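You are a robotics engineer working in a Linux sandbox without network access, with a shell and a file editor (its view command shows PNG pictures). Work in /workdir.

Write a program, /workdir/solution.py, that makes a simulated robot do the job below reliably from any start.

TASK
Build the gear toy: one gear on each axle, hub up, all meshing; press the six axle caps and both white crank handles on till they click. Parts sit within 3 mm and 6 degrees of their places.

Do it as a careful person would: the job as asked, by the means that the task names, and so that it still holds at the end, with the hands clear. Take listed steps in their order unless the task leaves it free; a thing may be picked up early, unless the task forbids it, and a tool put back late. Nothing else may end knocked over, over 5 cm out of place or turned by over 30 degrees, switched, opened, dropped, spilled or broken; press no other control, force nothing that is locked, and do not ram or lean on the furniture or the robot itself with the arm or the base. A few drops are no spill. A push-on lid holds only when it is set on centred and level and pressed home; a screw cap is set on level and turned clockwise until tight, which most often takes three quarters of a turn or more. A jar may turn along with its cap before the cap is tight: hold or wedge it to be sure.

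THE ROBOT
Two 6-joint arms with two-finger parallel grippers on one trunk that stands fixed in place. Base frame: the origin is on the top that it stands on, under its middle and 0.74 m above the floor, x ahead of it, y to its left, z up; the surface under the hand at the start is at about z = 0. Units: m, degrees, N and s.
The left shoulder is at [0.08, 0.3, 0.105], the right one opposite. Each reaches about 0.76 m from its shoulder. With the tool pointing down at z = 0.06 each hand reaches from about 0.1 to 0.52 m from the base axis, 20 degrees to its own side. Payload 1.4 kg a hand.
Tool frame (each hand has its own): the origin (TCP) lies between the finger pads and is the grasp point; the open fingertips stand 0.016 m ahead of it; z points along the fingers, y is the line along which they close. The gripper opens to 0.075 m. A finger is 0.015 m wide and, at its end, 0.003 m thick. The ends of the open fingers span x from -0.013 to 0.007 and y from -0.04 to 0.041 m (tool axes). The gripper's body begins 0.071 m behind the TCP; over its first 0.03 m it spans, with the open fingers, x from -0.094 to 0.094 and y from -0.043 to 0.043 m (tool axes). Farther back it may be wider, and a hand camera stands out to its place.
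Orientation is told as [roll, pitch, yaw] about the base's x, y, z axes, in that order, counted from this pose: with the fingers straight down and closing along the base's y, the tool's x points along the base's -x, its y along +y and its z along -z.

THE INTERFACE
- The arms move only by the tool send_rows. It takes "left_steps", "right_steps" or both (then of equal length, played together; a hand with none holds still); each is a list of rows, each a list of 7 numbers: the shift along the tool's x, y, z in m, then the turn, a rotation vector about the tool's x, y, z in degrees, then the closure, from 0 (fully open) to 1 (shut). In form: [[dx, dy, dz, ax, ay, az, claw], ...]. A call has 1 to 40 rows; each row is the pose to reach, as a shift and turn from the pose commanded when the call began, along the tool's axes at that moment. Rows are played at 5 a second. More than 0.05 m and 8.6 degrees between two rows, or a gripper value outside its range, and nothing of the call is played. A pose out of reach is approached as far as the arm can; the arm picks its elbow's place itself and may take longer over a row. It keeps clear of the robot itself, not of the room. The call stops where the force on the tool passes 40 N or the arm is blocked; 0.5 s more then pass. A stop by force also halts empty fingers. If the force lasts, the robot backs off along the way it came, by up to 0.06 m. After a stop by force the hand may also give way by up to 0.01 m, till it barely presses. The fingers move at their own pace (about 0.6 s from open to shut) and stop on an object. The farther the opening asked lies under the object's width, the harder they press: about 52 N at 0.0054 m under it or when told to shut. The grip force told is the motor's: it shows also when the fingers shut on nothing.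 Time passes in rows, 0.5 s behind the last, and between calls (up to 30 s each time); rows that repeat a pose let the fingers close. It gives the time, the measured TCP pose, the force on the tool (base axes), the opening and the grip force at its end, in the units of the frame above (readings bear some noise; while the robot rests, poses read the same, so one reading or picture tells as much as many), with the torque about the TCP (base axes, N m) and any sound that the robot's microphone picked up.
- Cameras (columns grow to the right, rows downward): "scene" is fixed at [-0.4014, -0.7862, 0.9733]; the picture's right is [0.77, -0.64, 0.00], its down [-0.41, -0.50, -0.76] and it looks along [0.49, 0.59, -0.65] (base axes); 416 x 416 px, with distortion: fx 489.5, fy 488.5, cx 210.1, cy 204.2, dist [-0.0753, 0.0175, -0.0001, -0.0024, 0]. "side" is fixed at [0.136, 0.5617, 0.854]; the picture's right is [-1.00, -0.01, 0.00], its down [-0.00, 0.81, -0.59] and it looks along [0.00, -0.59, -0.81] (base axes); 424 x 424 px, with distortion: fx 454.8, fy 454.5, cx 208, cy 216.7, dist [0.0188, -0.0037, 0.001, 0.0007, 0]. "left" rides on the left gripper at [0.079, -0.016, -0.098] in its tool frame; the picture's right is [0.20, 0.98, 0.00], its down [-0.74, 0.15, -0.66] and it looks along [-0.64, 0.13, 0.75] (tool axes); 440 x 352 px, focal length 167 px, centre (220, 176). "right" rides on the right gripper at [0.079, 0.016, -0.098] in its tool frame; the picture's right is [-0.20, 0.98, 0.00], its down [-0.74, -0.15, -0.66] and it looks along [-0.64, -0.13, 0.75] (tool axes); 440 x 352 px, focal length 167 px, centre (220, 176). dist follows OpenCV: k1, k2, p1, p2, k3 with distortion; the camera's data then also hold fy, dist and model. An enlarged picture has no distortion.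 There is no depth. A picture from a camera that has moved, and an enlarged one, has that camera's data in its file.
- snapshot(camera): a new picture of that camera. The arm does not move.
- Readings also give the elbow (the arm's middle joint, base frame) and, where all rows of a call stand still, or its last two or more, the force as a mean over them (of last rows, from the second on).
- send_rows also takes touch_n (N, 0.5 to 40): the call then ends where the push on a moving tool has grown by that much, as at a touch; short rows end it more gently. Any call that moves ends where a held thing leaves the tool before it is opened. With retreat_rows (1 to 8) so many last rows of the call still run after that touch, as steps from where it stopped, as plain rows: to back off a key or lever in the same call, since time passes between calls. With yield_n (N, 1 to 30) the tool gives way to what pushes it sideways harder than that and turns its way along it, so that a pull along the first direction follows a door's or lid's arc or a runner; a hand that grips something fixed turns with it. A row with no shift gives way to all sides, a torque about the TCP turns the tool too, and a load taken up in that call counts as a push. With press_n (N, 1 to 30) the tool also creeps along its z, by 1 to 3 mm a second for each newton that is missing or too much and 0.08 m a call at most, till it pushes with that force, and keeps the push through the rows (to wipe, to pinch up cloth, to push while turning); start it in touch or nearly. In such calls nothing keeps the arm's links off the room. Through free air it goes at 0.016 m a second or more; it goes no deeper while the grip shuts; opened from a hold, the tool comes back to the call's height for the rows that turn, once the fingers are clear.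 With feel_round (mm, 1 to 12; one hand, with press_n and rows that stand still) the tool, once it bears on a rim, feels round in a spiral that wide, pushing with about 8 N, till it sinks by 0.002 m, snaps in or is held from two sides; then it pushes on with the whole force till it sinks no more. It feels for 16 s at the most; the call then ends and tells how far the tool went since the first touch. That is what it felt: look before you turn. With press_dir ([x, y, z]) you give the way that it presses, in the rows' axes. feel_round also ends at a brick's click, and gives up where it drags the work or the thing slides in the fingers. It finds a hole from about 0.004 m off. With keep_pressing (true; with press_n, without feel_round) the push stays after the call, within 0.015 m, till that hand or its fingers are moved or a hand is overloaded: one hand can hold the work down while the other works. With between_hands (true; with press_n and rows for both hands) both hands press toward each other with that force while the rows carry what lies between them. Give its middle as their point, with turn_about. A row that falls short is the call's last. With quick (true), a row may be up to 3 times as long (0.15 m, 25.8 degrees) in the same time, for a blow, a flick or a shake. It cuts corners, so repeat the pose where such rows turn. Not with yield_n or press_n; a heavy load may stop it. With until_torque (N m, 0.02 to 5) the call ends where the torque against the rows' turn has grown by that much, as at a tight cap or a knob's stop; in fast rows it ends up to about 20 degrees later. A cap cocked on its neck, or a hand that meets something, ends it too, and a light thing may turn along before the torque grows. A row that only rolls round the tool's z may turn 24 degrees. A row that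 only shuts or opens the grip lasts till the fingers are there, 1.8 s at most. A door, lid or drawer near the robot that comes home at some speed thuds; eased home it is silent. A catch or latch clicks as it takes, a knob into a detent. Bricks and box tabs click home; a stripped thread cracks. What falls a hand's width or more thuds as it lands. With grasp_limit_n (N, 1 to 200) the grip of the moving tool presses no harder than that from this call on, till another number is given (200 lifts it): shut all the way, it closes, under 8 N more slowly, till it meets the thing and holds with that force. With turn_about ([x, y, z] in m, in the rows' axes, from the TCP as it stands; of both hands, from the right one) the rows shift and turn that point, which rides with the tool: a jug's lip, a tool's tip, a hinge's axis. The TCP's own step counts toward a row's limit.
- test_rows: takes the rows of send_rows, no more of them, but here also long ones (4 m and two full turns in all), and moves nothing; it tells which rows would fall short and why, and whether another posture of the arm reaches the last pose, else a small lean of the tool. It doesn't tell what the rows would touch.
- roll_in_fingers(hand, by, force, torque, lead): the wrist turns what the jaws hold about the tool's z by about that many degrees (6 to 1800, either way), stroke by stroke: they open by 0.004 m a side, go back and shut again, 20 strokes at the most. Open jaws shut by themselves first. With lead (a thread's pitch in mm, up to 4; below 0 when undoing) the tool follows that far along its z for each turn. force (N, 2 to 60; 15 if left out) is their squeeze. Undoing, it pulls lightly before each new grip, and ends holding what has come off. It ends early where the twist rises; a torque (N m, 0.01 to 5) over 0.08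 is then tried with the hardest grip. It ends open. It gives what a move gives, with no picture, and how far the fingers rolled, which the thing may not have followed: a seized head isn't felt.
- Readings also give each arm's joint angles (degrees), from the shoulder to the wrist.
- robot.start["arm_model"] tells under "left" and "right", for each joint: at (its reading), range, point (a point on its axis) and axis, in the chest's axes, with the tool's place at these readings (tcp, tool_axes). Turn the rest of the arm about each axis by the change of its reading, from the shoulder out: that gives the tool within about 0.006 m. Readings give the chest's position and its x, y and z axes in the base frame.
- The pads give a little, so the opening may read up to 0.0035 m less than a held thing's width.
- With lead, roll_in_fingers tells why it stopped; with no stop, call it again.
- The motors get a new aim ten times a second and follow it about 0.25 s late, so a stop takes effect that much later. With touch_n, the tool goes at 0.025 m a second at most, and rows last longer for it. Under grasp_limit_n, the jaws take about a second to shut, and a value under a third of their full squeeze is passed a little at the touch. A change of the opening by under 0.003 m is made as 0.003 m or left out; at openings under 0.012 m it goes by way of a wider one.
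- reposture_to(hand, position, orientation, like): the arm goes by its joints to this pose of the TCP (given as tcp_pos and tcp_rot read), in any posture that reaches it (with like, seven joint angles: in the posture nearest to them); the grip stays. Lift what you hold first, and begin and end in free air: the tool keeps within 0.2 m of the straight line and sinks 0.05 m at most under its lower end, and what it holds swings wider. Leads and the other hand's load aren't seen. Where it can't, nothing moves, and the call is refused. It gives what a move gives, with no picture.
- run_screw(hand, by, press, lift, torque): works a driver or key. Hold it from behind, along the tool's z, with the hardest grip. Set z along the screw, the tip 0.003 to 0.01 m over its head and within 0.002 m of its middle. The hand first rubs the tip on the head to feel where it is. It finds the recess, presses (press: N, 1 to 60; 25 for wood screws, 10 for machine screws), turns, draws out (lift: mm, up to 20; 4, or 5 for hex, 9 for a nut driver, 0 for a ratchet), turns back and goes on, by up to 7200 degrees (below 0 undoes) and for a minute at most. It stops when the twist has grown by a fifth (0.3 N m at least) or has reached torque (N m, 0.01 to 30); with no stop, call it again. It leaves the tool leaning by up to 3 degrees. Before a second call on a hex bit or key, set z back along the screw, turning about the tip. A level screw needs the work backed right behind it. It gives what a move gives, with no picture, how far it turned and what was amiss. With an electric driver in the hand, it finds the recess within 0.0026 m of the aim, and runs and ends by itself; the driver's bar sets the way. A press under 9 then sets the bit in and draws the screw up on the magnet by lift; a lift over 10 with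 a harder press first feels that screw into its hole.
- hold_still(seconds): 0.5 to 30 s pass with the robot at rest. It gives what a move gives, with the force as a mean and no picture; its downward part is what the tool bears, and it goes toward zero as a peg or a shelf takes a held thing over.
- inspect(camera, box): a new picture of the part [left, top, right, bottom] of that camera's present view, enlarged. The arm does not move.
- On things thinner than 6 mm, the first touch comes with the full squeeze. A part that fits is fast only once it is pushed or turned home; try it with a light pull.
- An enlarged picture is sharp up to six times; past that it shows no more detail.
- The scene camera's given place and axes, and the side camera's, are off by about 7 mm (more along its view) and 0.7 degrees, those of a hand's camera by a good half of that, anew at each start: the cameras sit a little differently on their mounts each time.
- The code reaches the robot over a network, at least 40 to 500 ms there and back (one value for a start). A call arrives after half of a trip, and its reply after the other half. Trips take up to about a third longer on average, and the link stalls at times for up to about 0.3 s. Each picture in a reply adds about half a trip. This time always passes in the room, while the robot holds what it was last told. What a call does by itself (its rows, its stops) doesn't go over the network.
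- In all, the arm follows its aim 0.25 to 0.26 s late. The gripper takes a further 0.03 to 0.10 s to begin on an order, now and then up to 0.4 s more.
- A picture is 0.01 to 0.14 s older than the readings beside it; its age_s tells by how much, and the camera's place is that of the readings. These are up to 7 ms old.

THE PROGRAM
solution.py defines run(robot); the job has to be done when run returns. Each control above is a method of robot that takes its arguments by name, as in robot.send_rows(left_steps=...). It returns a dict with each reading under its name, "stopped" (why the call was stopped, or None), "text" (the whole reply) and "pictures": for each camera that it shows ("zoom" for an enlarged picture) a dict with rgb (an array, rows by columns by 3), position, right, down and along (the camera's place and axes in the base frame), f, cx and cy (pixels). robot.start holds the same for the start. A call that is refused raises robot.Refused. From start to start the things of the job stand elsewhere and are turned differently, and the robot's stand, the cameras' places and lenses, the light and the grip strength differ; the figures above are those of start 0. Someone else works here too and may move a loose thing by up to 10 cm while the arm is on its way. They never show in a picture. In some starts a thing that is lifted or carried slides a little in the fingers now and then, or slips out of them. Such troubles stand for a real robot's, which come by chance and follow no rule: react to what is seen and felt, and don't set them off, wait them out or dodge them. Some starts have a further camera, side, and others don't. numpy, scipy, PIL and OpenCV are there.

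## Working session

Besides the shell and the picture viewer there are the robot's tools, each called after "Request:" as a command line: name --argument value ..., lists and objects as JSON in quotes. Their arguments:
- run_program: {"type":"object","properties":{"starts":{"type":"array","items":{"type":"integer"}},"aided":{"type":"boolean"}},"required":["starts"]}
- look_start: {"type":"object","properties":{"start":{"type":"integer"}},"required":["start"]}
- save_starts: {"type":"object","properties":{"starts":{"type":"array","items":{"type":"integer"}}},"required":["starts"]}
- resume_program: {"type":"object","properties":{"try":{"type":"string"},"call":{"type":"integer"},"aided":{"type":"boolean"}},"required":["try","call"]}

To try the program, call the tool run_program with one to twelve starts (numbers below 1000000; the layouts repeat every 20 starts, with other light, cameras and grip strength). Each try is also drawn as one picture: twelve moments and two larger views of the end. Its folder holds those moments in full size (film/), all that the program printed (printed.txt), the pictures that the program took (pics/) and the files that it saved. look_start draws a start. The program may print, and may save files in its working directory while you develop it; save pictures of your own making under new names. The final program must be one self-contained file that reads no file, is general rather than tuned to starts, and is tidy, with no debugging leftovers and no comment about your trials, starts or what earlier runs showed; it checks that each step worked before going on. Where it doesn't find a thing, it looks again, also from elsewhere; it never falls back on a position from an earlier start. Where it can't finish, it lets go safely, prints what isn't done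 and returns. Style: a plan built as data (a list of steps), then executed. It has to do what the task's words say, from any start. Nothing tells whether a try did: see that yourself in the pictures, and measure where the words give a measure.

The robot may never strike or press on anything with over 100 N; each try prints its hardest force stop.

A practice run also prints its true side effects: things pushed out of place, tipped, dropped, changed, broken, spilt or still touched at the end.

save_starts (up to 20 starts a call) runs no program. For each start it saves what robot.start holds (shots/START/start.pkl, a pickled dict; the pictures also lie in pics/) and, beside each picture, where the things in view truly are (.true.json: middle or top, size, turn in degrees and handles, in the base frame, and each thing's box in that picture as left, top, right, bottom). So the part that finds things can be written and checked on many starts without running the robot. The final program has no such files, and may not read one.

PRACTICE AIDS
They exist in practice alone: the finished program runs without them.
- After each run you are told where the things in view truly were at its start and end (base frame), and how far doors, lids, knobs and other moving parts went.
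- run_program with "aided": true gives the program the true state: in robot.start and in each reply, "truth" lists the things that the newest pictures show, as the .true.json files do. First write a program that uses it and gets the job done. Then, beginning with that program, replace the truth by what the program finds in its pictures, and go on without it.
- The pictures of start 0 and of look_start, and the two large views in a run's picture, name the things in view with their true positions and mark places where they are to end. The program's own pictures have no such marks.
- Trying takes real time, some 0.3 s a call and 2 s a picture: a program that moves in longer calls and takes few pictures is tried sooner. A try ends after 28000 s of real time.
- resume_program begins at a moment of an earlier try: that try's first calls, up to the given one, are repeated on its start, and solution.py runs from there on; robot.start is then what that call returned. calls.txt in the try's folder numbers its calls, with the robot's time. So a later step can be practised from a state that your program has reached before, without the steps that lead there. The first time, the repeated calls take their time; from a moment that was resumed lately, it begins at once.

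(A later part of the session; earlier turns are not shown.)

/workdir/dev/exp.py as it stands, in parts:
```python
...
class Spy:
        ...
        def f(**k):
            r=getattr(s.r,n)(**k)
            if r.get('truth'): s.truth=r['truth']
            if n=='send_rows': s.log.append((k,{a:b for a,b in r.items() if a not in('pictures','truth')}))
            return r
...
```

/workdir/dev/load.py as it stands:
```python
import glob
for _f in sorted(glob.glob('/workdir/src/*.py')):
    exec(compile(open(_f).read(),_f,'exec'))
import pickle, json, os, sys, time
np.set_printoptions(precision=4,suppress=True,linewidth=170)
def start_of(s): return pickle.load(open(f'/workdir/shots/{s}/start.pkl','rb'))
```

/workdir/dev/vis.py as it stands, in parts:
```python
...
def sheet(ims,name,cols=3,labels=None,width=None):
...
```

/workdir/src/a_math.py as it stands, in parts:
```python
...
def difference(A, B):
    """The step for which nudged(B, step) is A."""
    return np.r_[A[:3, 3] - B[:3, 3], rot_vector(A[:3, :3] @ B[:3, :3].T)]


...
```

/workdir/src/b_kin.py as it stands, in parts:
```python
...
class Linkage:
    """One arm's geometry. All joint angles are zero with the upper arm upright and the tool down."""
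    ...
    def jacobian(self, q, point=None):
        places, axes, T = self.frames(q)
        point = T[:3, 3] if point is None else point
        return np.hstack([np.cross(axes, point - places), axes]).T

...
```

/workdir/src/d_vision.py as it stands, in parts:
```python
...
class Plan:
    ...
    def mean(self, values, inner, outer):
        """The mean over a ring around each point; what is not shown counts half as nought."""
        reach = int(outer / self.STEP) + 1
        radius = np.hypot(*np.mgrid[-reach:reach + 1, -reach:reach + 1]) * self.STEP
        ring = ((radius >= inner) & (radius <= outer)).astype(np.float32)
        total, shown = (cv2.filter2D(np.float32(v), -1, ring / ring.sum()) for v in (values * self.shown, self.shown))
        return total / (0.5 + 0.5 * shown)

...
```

Request:
run_program --starts '[0,2,4,5,12,14,15,18]' --aided true

```text
start 0: the program ran to its end; ended at 168 s after 200 calls; force stops 0; side effects: none; picture: runs/006_start0/film.png
truly, at the start (base frame, m): gear toy base middle [0.34, -0.04, 0.037], turned -90.0 degrees; toy gear middle [0.425, -0.328, 0.022], turned 0.0 degrees; toy gear middle [0.275, 0.17, 0.022], turned -40.0 degrees; toy gear middle [0.266, -0.251, 0.022], turned -24.0 degrees; toy gear middle [0.397, 0.285, 0.022], turned -106.0 degrees; toy gear middle [0.255, -0.361, 0.022], turned 138.0 degrees; toy gear middle [0.3, 0.27, 0.022], turned 160.0 degrees; axle cap middle [0.212, 0.226, 0.016], turned 139.0 degrees; axle cap middle [0.152, 0.049, 0.007], turned -131.0 degrees; axle cap middle [0.093, 0.009, 0.007], turned 107.0 degrees; axle cap middle [0.113, -0.109, 0.007], turned 41.0 degrees; axle cap middle [0.043, -0.152, 0.007], turned 62.0 degrees; axle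 cap middle [0.132, 0.013, 0.007], turned 53.0 degrees; crank handle middle [0.541, -0.192, 0.007], turned 155.0 degrees; crank handle middle [0.42, -0.252, 0.016], turned 103.0 degrees; folded red t-shirt middle [0.28, 0.485, 0.031], turned -89.0 degrees
truly, at the end (base frame, m): gear toy base middle [0.34, -0.04, 0.037], turned -90.0 degrees; toy gear middle [0.425, -0.328, 0.022], turned 0.0 degrees; toy gear middle [0.275, 0.17, 0.022], turned -40.0 degrees; toy gear middle [0.266, -0.251, 0.022], turned -24.0 degrees; toy gear middle [0.397, 0.285, 0.022], turned -106.0 degrees; toy gear middle [0.255, -0.361, 0.022], turned 138.0 degrees; toy gear middle [0.3, 0.27, 0.022], turned 160.0 degrees; axle cap middle [0.212, 0.226, 0.016], turned 139.0 degrees; axle cap middle [0.152, 0.049, 0.007], turned -131.0 degrees; axle cap middle [0.093, 0.009, 0.007], turned 107.0 degrees; axle cap middle [0.113, -0.109, 0.007], turned 41.0 degrees; axle cap middle [0.043, -0.152, 0.007], turned 62.0 degrees; axle cap middle [0.132, 0.013, 0.007], turned 53.0 degrees; crank handle middle [0.541, -0.192, 0.007], turned 155.0 degrees; crank handle middle [0.42, -0.252, 0.016], turned 103.0 degrees; folded red t-shirt middle [0.28, 0.485, 0.031], turned -89.0 degrees
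True True calibration 14 rms 0.92 prior 0.39 [ 0.34   -0.044   0.0301] [ 0.001  -0.0006  1.    ] -90.6

start 2: the program ran to its end; ended at 252 s after 259 calls; force stops 0; side effects: none; picture: runs/006_start2/film.png
truly, at the start (base frame, m): gear toy base middle [0.34, -0.04, 0.037], turned -90.0 degrees; toy gear middle [0.489, -0.3, 0.02], turned -95.0 degrees; toy gear middle [0.3, 0.161, 0.022], turned -153.0 degrees; toy gear middle [0.275, -0.26, 0.022], turned 10.0 degrees; toy gear middle [0.401, 0.282, 0.022], turned 91.0 degrees; toy gear middle [0.231, -0.359, 0.022], turned 111.0 degrees; toy gear middle [0.284, 0.322, 0.022], turned -12.0 degrees; axle cap middle [0.189, 0.095, 0.016], turned 175.0 degrees; axle cap middle [0.221, 0.229, 0.016], turned -83.0 degrees; axle cap middle [0.185, -0.113, 0.016], turned 30.0 degrees; axle cap middle [0.203, -0.053, 0.016], turned -32.0 degrees; axle cap middle [0.24, -0.078, 0.016], turned -75.0 degrees; axle cap middle [0.157, -0.204, 0.012], turned 89.0 degrees; crank handle middle [0.547, 0.035, 0.007], turned -179.0 degrees; crank handle middle [0.435, 0.099, 0.016], turned -132.0 degrees; folded red t-shirt middle [0.28, 0.485, 0.031], turned -89.0 degrees
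truly, at the end (base frame, m): gear toy base middle [0.34, -0.04, 0.037], turned -90.0 degrees; toy gear middle [0.489, -0.3, 0.02], turned -95.0 degrees; toy gear middle [0.3, 0.161, 0.022], turned -153.0 degrees; toy gear middle [0.275, -0.26, 0.022], turned 10.0 degrees; toy gear middle [0.401, 0.282, 0.022], turned 91.0 degrees; toy gear middle [0.231, -0.359, 0.022], turned 111.0 degrees; toy gear middle [0.284, 0.322, 0.022], turned -12.0 degrees; axle cap middle [0.189, 0.095, 0.016], turned 175.0 degrees; axle cap middle [0.221, 0.229, 0.016], turned -83.0 degrees; axle cap middle [0.185, -0.113, 0.016], turned 30.0 degrees; axle cap middle [0.203, -0.053, 0.016], turned -32.0 degrees; axle cap middle [0.24, -0.078, 0.016], turned -75.0 degrees; axle cap middle [0.157, -0.204, 0.012], turned 89.0 degrees; crank handle middle [0.547, 0.035, 0.007], turned -179.0 degrees; crank handle middle [0.471, 0.195, 0.016], turned -9.0 degrees; folded red t-shirt middle [0.28, 0.485, 0.031], turned -89.0 degrees
True True poor 0.5392707429288324
calibration 13 rms 125.75 prior 0.82 [ 0.3332 -0.0343  0.0307] [-0.0014 -0.0038  1.    ] -88.9
calibration 14 rms 121.19 prior 0.75 [ 0.3325 -0.0349  0.0305] [-0.0008 -0.0032  1.    ] -88.7

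start 4: the program ran to its end; ended at 194 s after 219 calls; force stops 0; side effects: none; picture: runs/006_start4/film.png
truly, at the start (base frame, m): gear toy base middle [0.439, -0.087, 0.036], turned -179.0 degrees; toy gear middle [0.417, -0.302, 0.022], turned 89.0 degrees; toy gear middle [0.316, 0.172, 0.022], turned -27.0 degrees; toy gear middle [0.325, -0.21, 0.022], turned 10.0 degrees; toy gear middle [0.428, 0.273, 0.022], turned 3.0 degrees; toy gear middle [0.264, -0.284, 0.022], turned 2.0 degrees; toy gear middle [0.422, 0.382, 0.022], turned 178.0 degrees; axle cap middle [0.219, 0.134, 0.016], turned 1.0 degrees; axle cap middle [0.227, 0.25, 0.016], turned 175.0 degrees; axle cap middle [0.168, -0.049, 0.007], turned -28.0 degrees; axle cap middle [0.231, 0.003, 0.016], turned 71.0 degrees; axle cap middle [0.245, -0.065, 0.016], turned -113.0 degrees; axle cap middle [0.293, 0.009, 0.016], turned -179.0 degrees; crank handle middle [0.548, 0.05, 0.007], turned 1.0 degrees; crank handle middle [0.379, -0.184, 0.016], turned -167.0 degrees; blue t-shirt middle [0.364, -0.533, 0.032], its own corners (two of the hem, then the upper outer ends) [[0.359, -0.454, 0.001], [0.369, -0.526, 0.001], [0.266, -0.583, 0.001], [0.441, -0.478, 0.001]], the middle of its top edge [0.342, -0.617, 0.005], 20% lying open
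truly, at the end (base frame, m): gear toy base middle [0.439, -0.087, 0.036], turned -179.0 degrees; toy gear middle [0.417, -0.302, 0.022], turned 89.0 degrees; toy gear middle [0.316, 0.172, 0.022], turned -27.0 degrees; toy gear middle [0.325, -0.21, 0.022], turned 10.0 degrees; toy gear middle [0.428, 0.273, 0.022], turned 3.0 degrees; toy gear middle [0.264, -0.284, 0.022], turned 2.0 degrees; toy gear middle [0.422, 0.382, 0.022], turned 178.0 degrees; axle cap middle [0.219, 0.134, 0.016], turned 1.0 degrees; axle cap middle [0.227, 0.25, 0.016], turned 175.0 degrees; axle cap middle [0.168, -0.049, 0.007], turned -28.0 degrees; axle cap middle [0.231, 0.003, 0.016], turned 71.0 degrees; axle cap middle [0.245, -0.065, 0.016], turned -113.0 degrees; axle cap middle [0.293, 0.009, 0.016], turned -179.0 degrees; crank handle middle [0.548, 0.05, 0.007], turned 1.0 degrees; crank handle middle [0.379, -0.184, 0.016], turned -167.0 degrees; folded red t-shirt middle [0.33, 0.535, 0.031], turned -89.0 degrees
True True poor 0.5529979984998676
poor 0.5514712774068853
poor 0.538003711427991
calibration 11 rms 0.72 prior 0.47 [ 0.4383 -0.0888  0.0301] [0.0061 0.0011 1.    ] -179.6

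start 5: the program ran to its end; ended at 227 s after 214 calls; force stops 0; side effects: none; picture: runs/006_start5/film.png
truly, at the start (base frame, m): gear toy base middle [0.34, -0.04, 0.037], turned -90.0 degrees; toy gear middle [0.416, -0.387, 0.022], turned 11.0 degrees; toy gear middle [0.482, -0.018, 0.02], turned -127.0 degrees; toy gear middle [0.404, -0.259, 0.022], turned 10.0 degrees; toy gear middle [0.483, 0.224, 0.02], turned 173.0 degrees; toy gear middle [0.241, -0.396, 0.022], turned 169.0 degrees; toy gear middle [0.354, 0.304, 0.022], turned 151.0 degrees; axle cap middle [0.184, 0.193, 0.016], turned -33.0 degrees; axle cap middle [0.111, 0.086, 0.007], turned 145.0 degrees; axle cap middle [0.134, -0.12, 0.007], turned -112.0 degrees; axle cap middle [0.241, -0.136, 0.016], turned -103.0 degrees; axle cap middle [0.195, -0.005, 0.016], turned 110.0 degrees; axle cap middle [0.2, -0.195, 0.016], turned -71.0 degrees; crank handle middle [0.491, 0.143, 0.011], turned -72.0 degrees; crank handle middle [0.465, -0.122, 0.016], turned -178.0 degrees; folded red t-shirt middle [0.28, 0.485, 0.031], turned -89.0 degrees
truly, at the end (base frame, m): gear toy base middle [0.34, -0.04, 0.037], turned -90.0 degrees; toy gear middle [0.416, -0.387, 0.022], turned 11.0 degrees; toy gear middle [0.482, -0.018, 0.02], turned -127.0 degrees; toy gear middle [0.404, -0.259, 0.022], turned 10.0 degrees; toy gear middle [0.483, 0.224, 0.02], turned 173.0 degrees; toy gear middle [0.241, -0.396, 0.022], turned 169.0 degrees; toy gear middle [0.354, 0.304, 0.022], turned 151.0 degrees; axle cap middle [0.184, 0.193, 0.016], turned -33.0 degrees; axle cap middle [0.111, 0.086, 0.007], turned 145.0 degrees; axle cap middle [0.134, -0.12, 0.007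], turned -112.0 degrees; axle cap middle [0.241, -0.136, 0.016], turned -103.0 degrees; axle cap middle [0.195, -0.005, 0.016], turned 110.0 degrees; axle cap middle [0.2, -0.195, 0.016], turned -71.0 degrees; crank handle middle [0.491, 0.143, 0.011], turned -72.0 degrees; crank handle middle [0.465, -0.122, 0.016], turned -178.0 degrees; folded red t-shirt middle [0.28, 0.485, 0.031], turned -89.0 degrees
True True calibration 14 rms 0.93 prior 0.61 [ 0.3413 -0.0399  0.0301] [0.0037 0.0002 1.    ] -90.1

start 12: the program ran to its end; ended at 221 s after 204 calls; force stops 0; side effects: none; picture: runs/006_start12/film.png
truly, at the start (base frame, m): gear toy base middle [0.34, -0.04, 0.037], turned -90.0 degrees; toy gear middle [0.487, -0.305, 0.02], turned -38.0 degrees; toy gear middle [0.29, 0.161, 0.022], turned 58.0 degrees; toy gear middle [0.302, -0.247, 0.022], turned 10.0 degrees; toy gear middle [0.39, 0.2, 0.022], turned 60.0 degrees; toy gear middle [0.274, -0.456, 0.013], turned 93.0 degrees; toy gear middle [0.328, 0.316, 0.022], turned 92.0 degrees; axle cap middle [0.231, 0.143, 0.016], turned 71.0 degrees; axle cap middle [0.173, 0.097, 0.016], turned -121.0 degrees; axle cap middle [0.18, -0.228, 0.016], turned -43.0 degrees; axle cap middle [0.133, -0.076, 0.007], turned 102.0 degrees; axle cap middle [0.135, -0.138, 0.007], turned -105.0 degrees; axle cap middle [0.124, -0.003, 0.009], turned -100.0 degrees; crank handle middle [0.489, -0.076, 0.011], turned 91.0 degrees; crank handle middle [0.462, -0.211, 0.016], turned 127.0 degrees; folded red t-shirt middle [0.28, 0.485, 0.031], turned -89.0 degrees
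truly, at the end (base frame, m): gear toy base middle [0.34, -0.04, 0.037], turned -90.0 degrees; toy gear middle [0.487, -0.305, 0.02], turned -38.0 degrees; toy gear middle [0.29, 0.161, 0.022], turned 58.0 degrees; toy gear middle [0.302, -0.247, 0.022], turned 10.0 degrees; toy gear middle [0.39, 0.2, 0.022], turned 60.0 degrees; toy gear middle [0.274, -0.456, 0.013], turned 93.0 degrees; toy gear middle [0.328, 0.316, 0.022], turned 92.0 degrees; axle cap middle [0.231, 0.143, 0.016], turned 71.0 degrees; axle cap middle [0.173, 0.097, 0.016], turned -121.0 degrees; axle cap middle [0.18, -0.228, 0.016], turned -43.0 degrees; axle cap middle [0.133, -0.076, 0.007], turned 102.0 degrees; axle cap middle [0.135, -0.138, 0.007], turned -105.0 degrees; axle cap middle [0.124, -0.003, 0.009], turned -100.0 degrees; crank handle middle [0.489, -0.076, 0.011], turned 91.0 degrees; crank handle middle [0.462, -0.211, 0.016], turned 127.0 degrees; folded red t-shirt middle [0.28, 0.485, 0.031], turned -89.0 degrees
True True calibration 14 rms 0.91 prior 0.40 [ 0.3343 -0.039   0.03  ] [0.0031 0.0004 1.    ] -89.7

start 14: the program ran to its end; ended at 191 s after 214 calls; force stops 0; side effects: none; picture: runs/006_start14/film.png
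truly, at the start (base frame, m): gear toy base middle [0.34, -0.04, 0.037], turned -90.0 degrees; toy gear middle [0.488, -0.272, 0.02], turned 67.0 degrees; toy gear middle [0.275, 0.17, 0.022], turned -40.0 degrees; toy gear middle [0.335, -0.258, 0.022], turned 95.0 degrees; toy gear middle [0.485, 0.209, 0.02], turned 115.0 degrees; toy gear middle [0.246, -0.374, 0.022], turned 135.0 degrees; toy gear middle [0.272, 0.325, 0.022], turned 177.0 degrees; axle cap middle [0.133, 0.097, 0.007], turned 121.0 degrees; axle cap middle [0.229, -0.238, 0.016], turned 92.0 degrees; axle cap middle [0.151, -0.123, 0.007], turned 79.0 degrees; axle cap middle [0.156, -0.033, 0.011], turned -13.0 degrees; axle cap middle [0.206, -0.201, 0.016], turned -172.0 degrees; axle cap middle [0.198, -0.056, 0.016], turned -150.0 degrees; crank handle middle [0.453, -0.148, 0.016], turned 97.0 degrees; crank handle middle [0.469, -0.113, 0.016], turned -178.0 degrees; folded red t-shirt middle [0.28, 0.485, 0.031], turned -89.0 degrees
truly, at the end (base frame, m): gear toy base middle [0.34, -0.04, 0.037], turned -90.0 degrees; toy gear middle [0.488, -0.272, 0.02], turned 67.0 degrees; toy gear middle [0.275, 0.17, 0.022], turned -40.0 degrees; toy gear middle [0.335, -0.258, 0.022], turned 95.0 degrees; toy gear middle [0.485, 0.209, 0.02], turned 115.0 degrees; toy gear middle [0.246, -0.374, 0.022], turned 135.0 degrees; toy gear middle [0.272, 0.325, 0.022], turned 177.0 degrees; axle cap middle [0.133, 0.097, 0.007], turned 121.0 degrees; axle cap middle [0.229, -0.238, 0.016], turned 92.0 degrees; axle cap middle [0.151, -0.123, 0.007], turned 79.0 degrees; axle cap middle [0.156, -0.033, 0.011], turned -13.0 degrees; axle cap middle [0.206, -0.201, 0.016], turned -172.0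 degrees; axle cap middle [0.198, -0.056, 0.016], turned -150.0 degrees; crank handle middle [0.453, -0.148, 0.016], turned 97.0 degrees; crank handle middle [0.469, -0.113, 0.016], turned -178.0 degrees; folded red t-shirt middle [0.28, 0.485, 0.031], turned -89.0 degrees
True True poor 0.4761794341530803
poor 0.5441338764025301
calibration 12 rms 0.86 prior 0.48 [ 0.3375 -0.0397  0.0303] [ 0.0034 -0.0012  1.    ] -89.8

start 15: the program ran to its end; ended at 292 s after 216 calls; force stops 0; side effects: none; picture: runs/006_start15/film.png
truly, at the start (base frame, m): gear toy base middle [0.389, 0.069, 0.037], turned -91.0 degrees; toy gear middle [0.423, -0.259, 0.022], turned 25.0 degrees; toy gear middle [0.327, 0.279, 0.022], turned -41.0 degrees; toy gear middle [0.32, -0.15, 0.022], turned 9.0 degrees; toy gear middle [0.515, 0.376, 0.022], turned 166.0 degrees; toy gear middle [0.302, -0.292, 0.022], turned 15.0 degrees; toy gear middle [0.326, 0.415, 0.022], turned -128.0 degrees; axle cap middle [0.243, 0.271, 0.016], turned 86.0 degrees; axle cap middle [0.182, 0.221, 0.007], turned -1.0 degrees; axle cap middle [0.192, -0.047, 0.009], turned 81.0 degrees; axle cap middle [0.183, -0.015, 0.007], turned -43.0 degrees; axle cap middle [0.255, -0.013, 0.016], turned -26.0 degrees; axle cap middle [0.28, 0.029, 0.016], turned -76.0 degrees; crank handle middle [0.397, 0.275, 0.016], turned -30.0 degrees; crank handle middle [0.533, -0.039, 0.007], turned 1.0 degrees; blue t-shirt middle [0.364, -0.483, 0.032], its own corners (two of the hem, then the upper outer ends) [[0.359, -0.404, 0.001], [0.369, -0.476, 0.001], [0.266, -0.533, 0.001], [0.441, -0.428, 0.001]], the middle of its top edge [0.342, -0.567, 0.005], 20% lying open
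truly, at the end (base frame, m): gear toy base middle [0.389, 0.069, 0.037], turned -91.0 degrees; toy gear middle [0.423, -0.259, 0.022], turned 25.0 degrees; toy gear middle [0.327, 0.279, 0.022], turned -41.0 degrees; toy gear middle [0.32, -0.15, 0.022], turned 9.0 degrees; toy gear middle [0.515, 0.376, 0.022], turned 166.0 degrees; toy gear middle [0.302, -0.292, 0.022], turned 15.0 degrees; toy gear middle [0.326, 0.415, 0.022], turned -128.0 degrees; axle cap middle [0.243, 0.271, 0.016], turned 86.0 degrees; axle cap middle [0.182, 0.221, 0.007], turned -1.0 degrees; axle cap middle [0.192, -0.047, 0.009], turned 81.0 degrees; axle cap middle [0.183, -0.015, 0.007], turned -43.0 degrees; axle cap middle [0.255, -0.013, 0.016], turned -26.0 degrees; axle cap middle [0.28, 0.029, 0.016], turned -76.0 degrees; crank handle middle [0.397, 0.275, 0.016], turned -30.0 degrees; crank handle middle [0.533, -0.039, 0.007], turned 1.0 degrees; blue t-shirt middle [0.364, -0.483, 0.032], its own corners (two of the hem, then the upper outer ends) [[0.359, -0.404, 0.001], [0.369, -0.476, 0.001], [0.266, -0.533, 0.001], [0.441, -0.428, 0.001]], the middle of its top edge [0.342, -0.567, 0.005], 20% lying open
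True True calibration 14 rms 0.93 prior 0.54 [0.3872 0.0742 0.0299] [ 0.0018 -0.0023  1.    ] -90.3

start 18: the program ran to its end; ended at 273 s after 217 calls; force stops 0; side effects: none; picture: runs/006_start18/film.png
truly, at the start (base frame, m): gear toy base middle [0.51, 0.078, 0.036], turned 169.0 degrees; toy gear middle [0.52, -0.275, 0.022], turned 81.0 degrees; toy gear middle [0.325, 0.22, 0.022], turned -40.0 degrees; toy gear middle [0.475, -0.13, 0.022], turned 97.0 degrees; toy gear middle [0.508, 0.323, 0.022], turned -130.0 degrees; toy gear middle [0.337, -0.35, 0.022], turned -21.0 degrees; toy gear middle [0.32, 0.341, 0.022], turned -141.0 degrees; axle cap middle [0.229, 0.229, 0.016], turned 120.0 degrees; axle cap middle [0.234, 0.071, 0.016], turned 31.0 degrees; axle cap middle [0.221, -0.123, 0.016], turned -7.0 degrees; axle cap middle [0.144, -0.012, 0.007], turned 50.0 degrees; axle cap middle [0.286, -0.105, 0.016], turned -104.0 degrees; axle cap middle [0.264, 0.021, 0.016], turned 124.0 degrees; crank handle middle [0.502, -0.051, 0.016], turned -172.0 degrees; crank handle middle [0.533, -0.093, 0.013], turned 32.0 degrees; blue t-shirt middle [0.364, -0.533, 0.032], its own corners (two of the hem, then the upper outer ends) [[0.359, -0.454, 0.001], [0.369, -0.526, 0.001], [0.266, -0.583, 0.001], [0.441, -0.478, 0.001]], the middle of its top edge [0.342, -0.617, 0.005], 20% lying open
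truly, at the end (base frame, m): gear toy base middle [0.51, 0.078, 0.036], turned 169.0 degrees; toy gear middle [0.52, -0.275, 0.022], turned 81.0 degrees; toy gear middle [0.278, 0.275, 0.022], turned -31.0 degrees; toy gear middle [0.475, -0.13, 0.022], turned 98.0 degrees; toy gear middle [0.508, 0.323, 0.022], turned -130.0 degrees; toy gear middle [0.337, -0.35, 0.022], turned -21.0 degrees; toy gear middle [0.32, 0.341, 0.022], turned -140.0 degrees; axle cap middle [0.229, 0.229, 0.016], turned 120.0 degrees; axle cap middle [0.234, 0.071, 0.016], turned 31.0 degrees; axle cap middle [0.221, -0.123, 0.016], turned -7.0 degrees; axle cap middle [0.144, -0.012, 0.007], turned 50.0 degrees; axle cap middle [0.286, -0.105, 0.016], turned -104.0 degrees; axle cap middle [0.264, 0.021, 0.016], turned 124.0 degrees; crank handle middle [0.502, -0.051, 0.016], turned -172.0 degrees; crank handle middle [0.533, -0.093, 0.013], turned 32.0 degrees; folded red t-shirt middle [0.33, 0.535, 0.031], turned -89.0 degrees
True True poor 0.4993864065664088
calibration 13 rms 0.78 prior 0.54 [0.508  0.0757 0.0305] [0.0119 0.0011 0.9999] 168.4
```

```bash
cd /workdir/dev; cat > t15.py <<'E'
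from exp import *
from vis import *
R={}
for s in (0,2,4,5,12,14,15,18):
    D=pickle.load(open(f'/workdir/runs/006_start{s}/data.pkl','rb')); st=start_of(s); L=Linkage(st['arm_model']['right'],np.array(st['chest position']))
    for name in ('step','lin','ease','dither'):
        F=[f for f in D['fric'] if f[0]==name][1:]
        e=np.array([f[4]-f[1]-f[2] for f in F]); cr=np.array([f[4]-f[3] for f in F]); J=L.jacobian(F[0][1])
        R.setdefault(name,[]).append(np.r_[e.std(0,ddof=1)/DEG,((e@J.T)[:,:3]).std(0,ddof=1)/MM,np.sqrt(((cr@J.T)[:,:3]**2).mean(0))/MM,e.mean(0)/DEG])
for n,v in R.items():
    v=np.array(v); print(n,'sd joints',v[:,:6].mean(0).round(2),'sd xyz',v[:,6:9].mean(0).round(2),'creep',v[:,9:12].mean(0).round(2)); print('    mean',v[:,12:].mean(0).round(2),v[:,12:].std(0).round(2))
D=pickle.load(open(f'/workdir/runs/006_start2/data.pkl','rb'))
sheet([s['views'][0]['rgb'] for s in D['survey']],'a',4)
E
python t15.py
```

```text
step sd joints [0.13 0.21 0.32 0.25 0.12 0.16] sd xyz [0.77 0.71 1.46] creep [0.45 0.35 0.55]
    mean [-0.28 -0.72 -0.61  0.31 -0.29 -0.31] [0.08 0.18 0.2  0.16 0.05 0.07]
lin sd joints [0.09 0.19 0.23 0.17 0.12 0.13] sd xyz [0.64 0.55 0.94] creep [0.42 0.28 0.36]
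    mean [-0.28 -0.58 -0.43  0.32 -0.33 -0.33] [0.09 0.09 0.08 0.08 0.06 0.06]
ease sd joints [0.07 0.16 0.19 0.15 0.09 0.1 ] sd xyz [0.4  0.46 0.65] creep [0.41 0.34 0.27]
    mean [-0.22 -0.55 -0.39  0.29 -0.35 -0.42] [0.07 0.06 0.05 0.06 0.08 0.05]
dither sd joints [0.07 0.14 0.22 0.13 0.09 0.1 ] sd xyz [0.65 0.49 0.72] creep [0.43 0.3  0.27]
    mean [-0.04  0.05  0.13 -0.03  0.01  0.02] [0.06 0.08 0.12 0.1  0.06 0.06]
```

View /workdir/view/a.png

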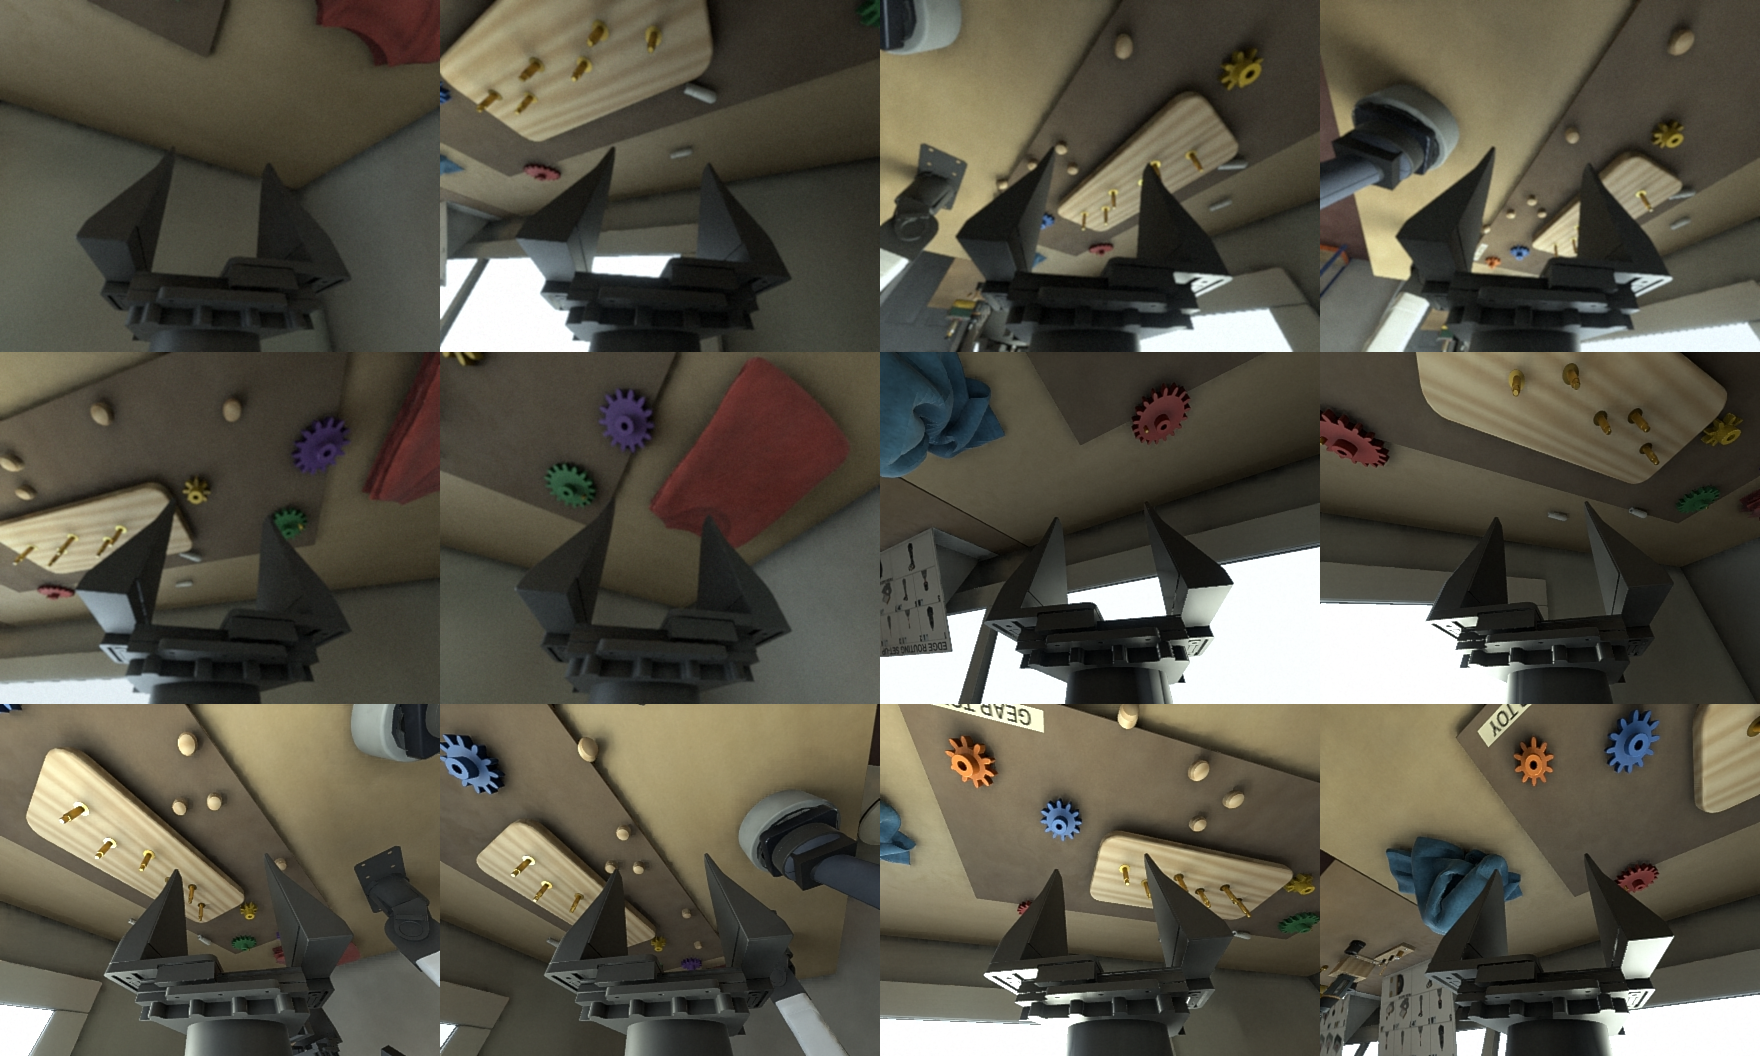

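```bash
cd /workdir/dev; cat > t15.py <<'E'
from exp import *
from vis import *
R={};C=[];M=[]
for s in (0,2,4,5,12,14,15,18):
    D=pickle.load(open(f'/workdir/runs/006_start{s}/data.pkl','rb')); st=start_of(s); L=Linkage(st['arm_model']['right'],np.array(st['chest position']))
    for name in ('step','lin','ease','dither'):
        F=[f for f in D['fric'] if f[0]==name][1:]; J=L.jacobian(F[0][1])
        e=np.array([f[4]-f[1]-f[2] for f in F]); e1=np.array([f[3]-f[1]-f[2] for f in F]); cr=e-e1
        R.setdefault(name,[]).append(np.r_[((e1@J.T)[:,:3]).std(0,ddof=1)/MM,((e@J.T)[:,:3]).std(0,ddof=1)/MM,(cr@J.T)[:,:3].mean(0)/MM,(cr@J.T)[:,:3].std(0,ddof=1)/MM,(cr@J.T)[:,3:].std(0,ddof=1)/DEG])
    for g in D['survey']: C.append([difference(v['camera'],g['views'][-1]['camera'])[:3]/MM for v in g['views'][:3]])
for n,v in R.items():
    v=np.array(v); print(n,'sd reading',v[:,:3].mean(0).round(2),'sd picture',v[:,3:6].mean(0).round(2),'diff mean',v[:,6:9].mean(0).round(2),'sd',v[:,9:].mean(0).round(2))
print(np.array(R['ease'])[:,6:12].round(2))
print(np.array(C).std(0))
E
python t15.py
```

```text
step sd reading [0.81 0.69 1.22] sd picture [0.77 0.71 1.46] diff mean [ 0.35  0.07 -0.24] sd [0.2  0.16 0.42 0.04 0.07 0.04]
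lin sd reading [0.61 0.56 0.8 ] sd picture [0.64 0.55 0.94] diff mean [ 0.36  0.07 -0.12] sd [0.16 0.12 0.22 0.03 0.04 0.04]
ease sd reading [0.39 0.42 0.66] sd picture [0.4  0.46 0.65] diff mean [ 0.37  0.11 -0.07] sd [0.14 0.17 0.16 0.03 0.04 0.03]
dither sd reading [0.62 0.56 0.72] sd picture [0.65 0.49 0.72] diff mean [ 0.36  0.05 -0.02] sd [0.14 0.19 0.17 0.03 0.03 0.03]
[[ 0.46 -0.44 -0.45  0.13  0.14  0.18]
 [ 0.58  0.08 -0.14  0.22  0.12  0.1 ]
 [ 0.43  0.45  0.35  0.17  0.11  0.13]
 [-0.05  0.39  0.11  0.07  0.21  0.18]
 [ 0.43 -0.18  0.05  0.1   0.16  0.19]
 [ 0.58  0.08 -0.08  0.16  0.25  0.17]
 [ 0.35 -0.05 -0.45  0.18  0.24  0.18]
 [ 0.2   0.53  0.03  0.1   0.13  0.14]]
[[0.1005 0.0648 0.059 ]
 [0.057  0.0429 0.0423]
 [0.0422 0.0399 0.0267]]
```

```bash
cd /workdir/dev; cat > t16.py <<'E'
from exp import *
from vis import *
def closeups(name):
    out=[]
    for s in (0,4,5,12,14,15,18):
        D=pickle.load(open(f'/workdir/runs/006_start{s}/data.pkl','rb'))
        out+=[dict(c,start=s) for c in D['close'] if c['thing']['name']==name]
    return out
if __name__=='__main__':
  G=closeups('toy gear'); print(len(G))
  sheet([c['view']['rgb'] for c in G[:12]],'a',4,[(c['start'],c['thing']['size'][0],c['thing']['yaw']) for c in G[:12]])
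  C=closeups('axle cap'); H=closeups('crank handle'); print(len(C),len(H))
  C2=[c for c in C if c['thing']['tilt']>20][:10]+C[:2]; 
  sheet([c['view']['rgb'][50:300,90:350] for c in C2]+[c['view']['rgb'] for c in H[:12]],'b',6,[(c['start'],c['thing']['tilt']) for c in C2+H[:12]],width=320)
E
python t16.py
```

```text
65
49 22
```

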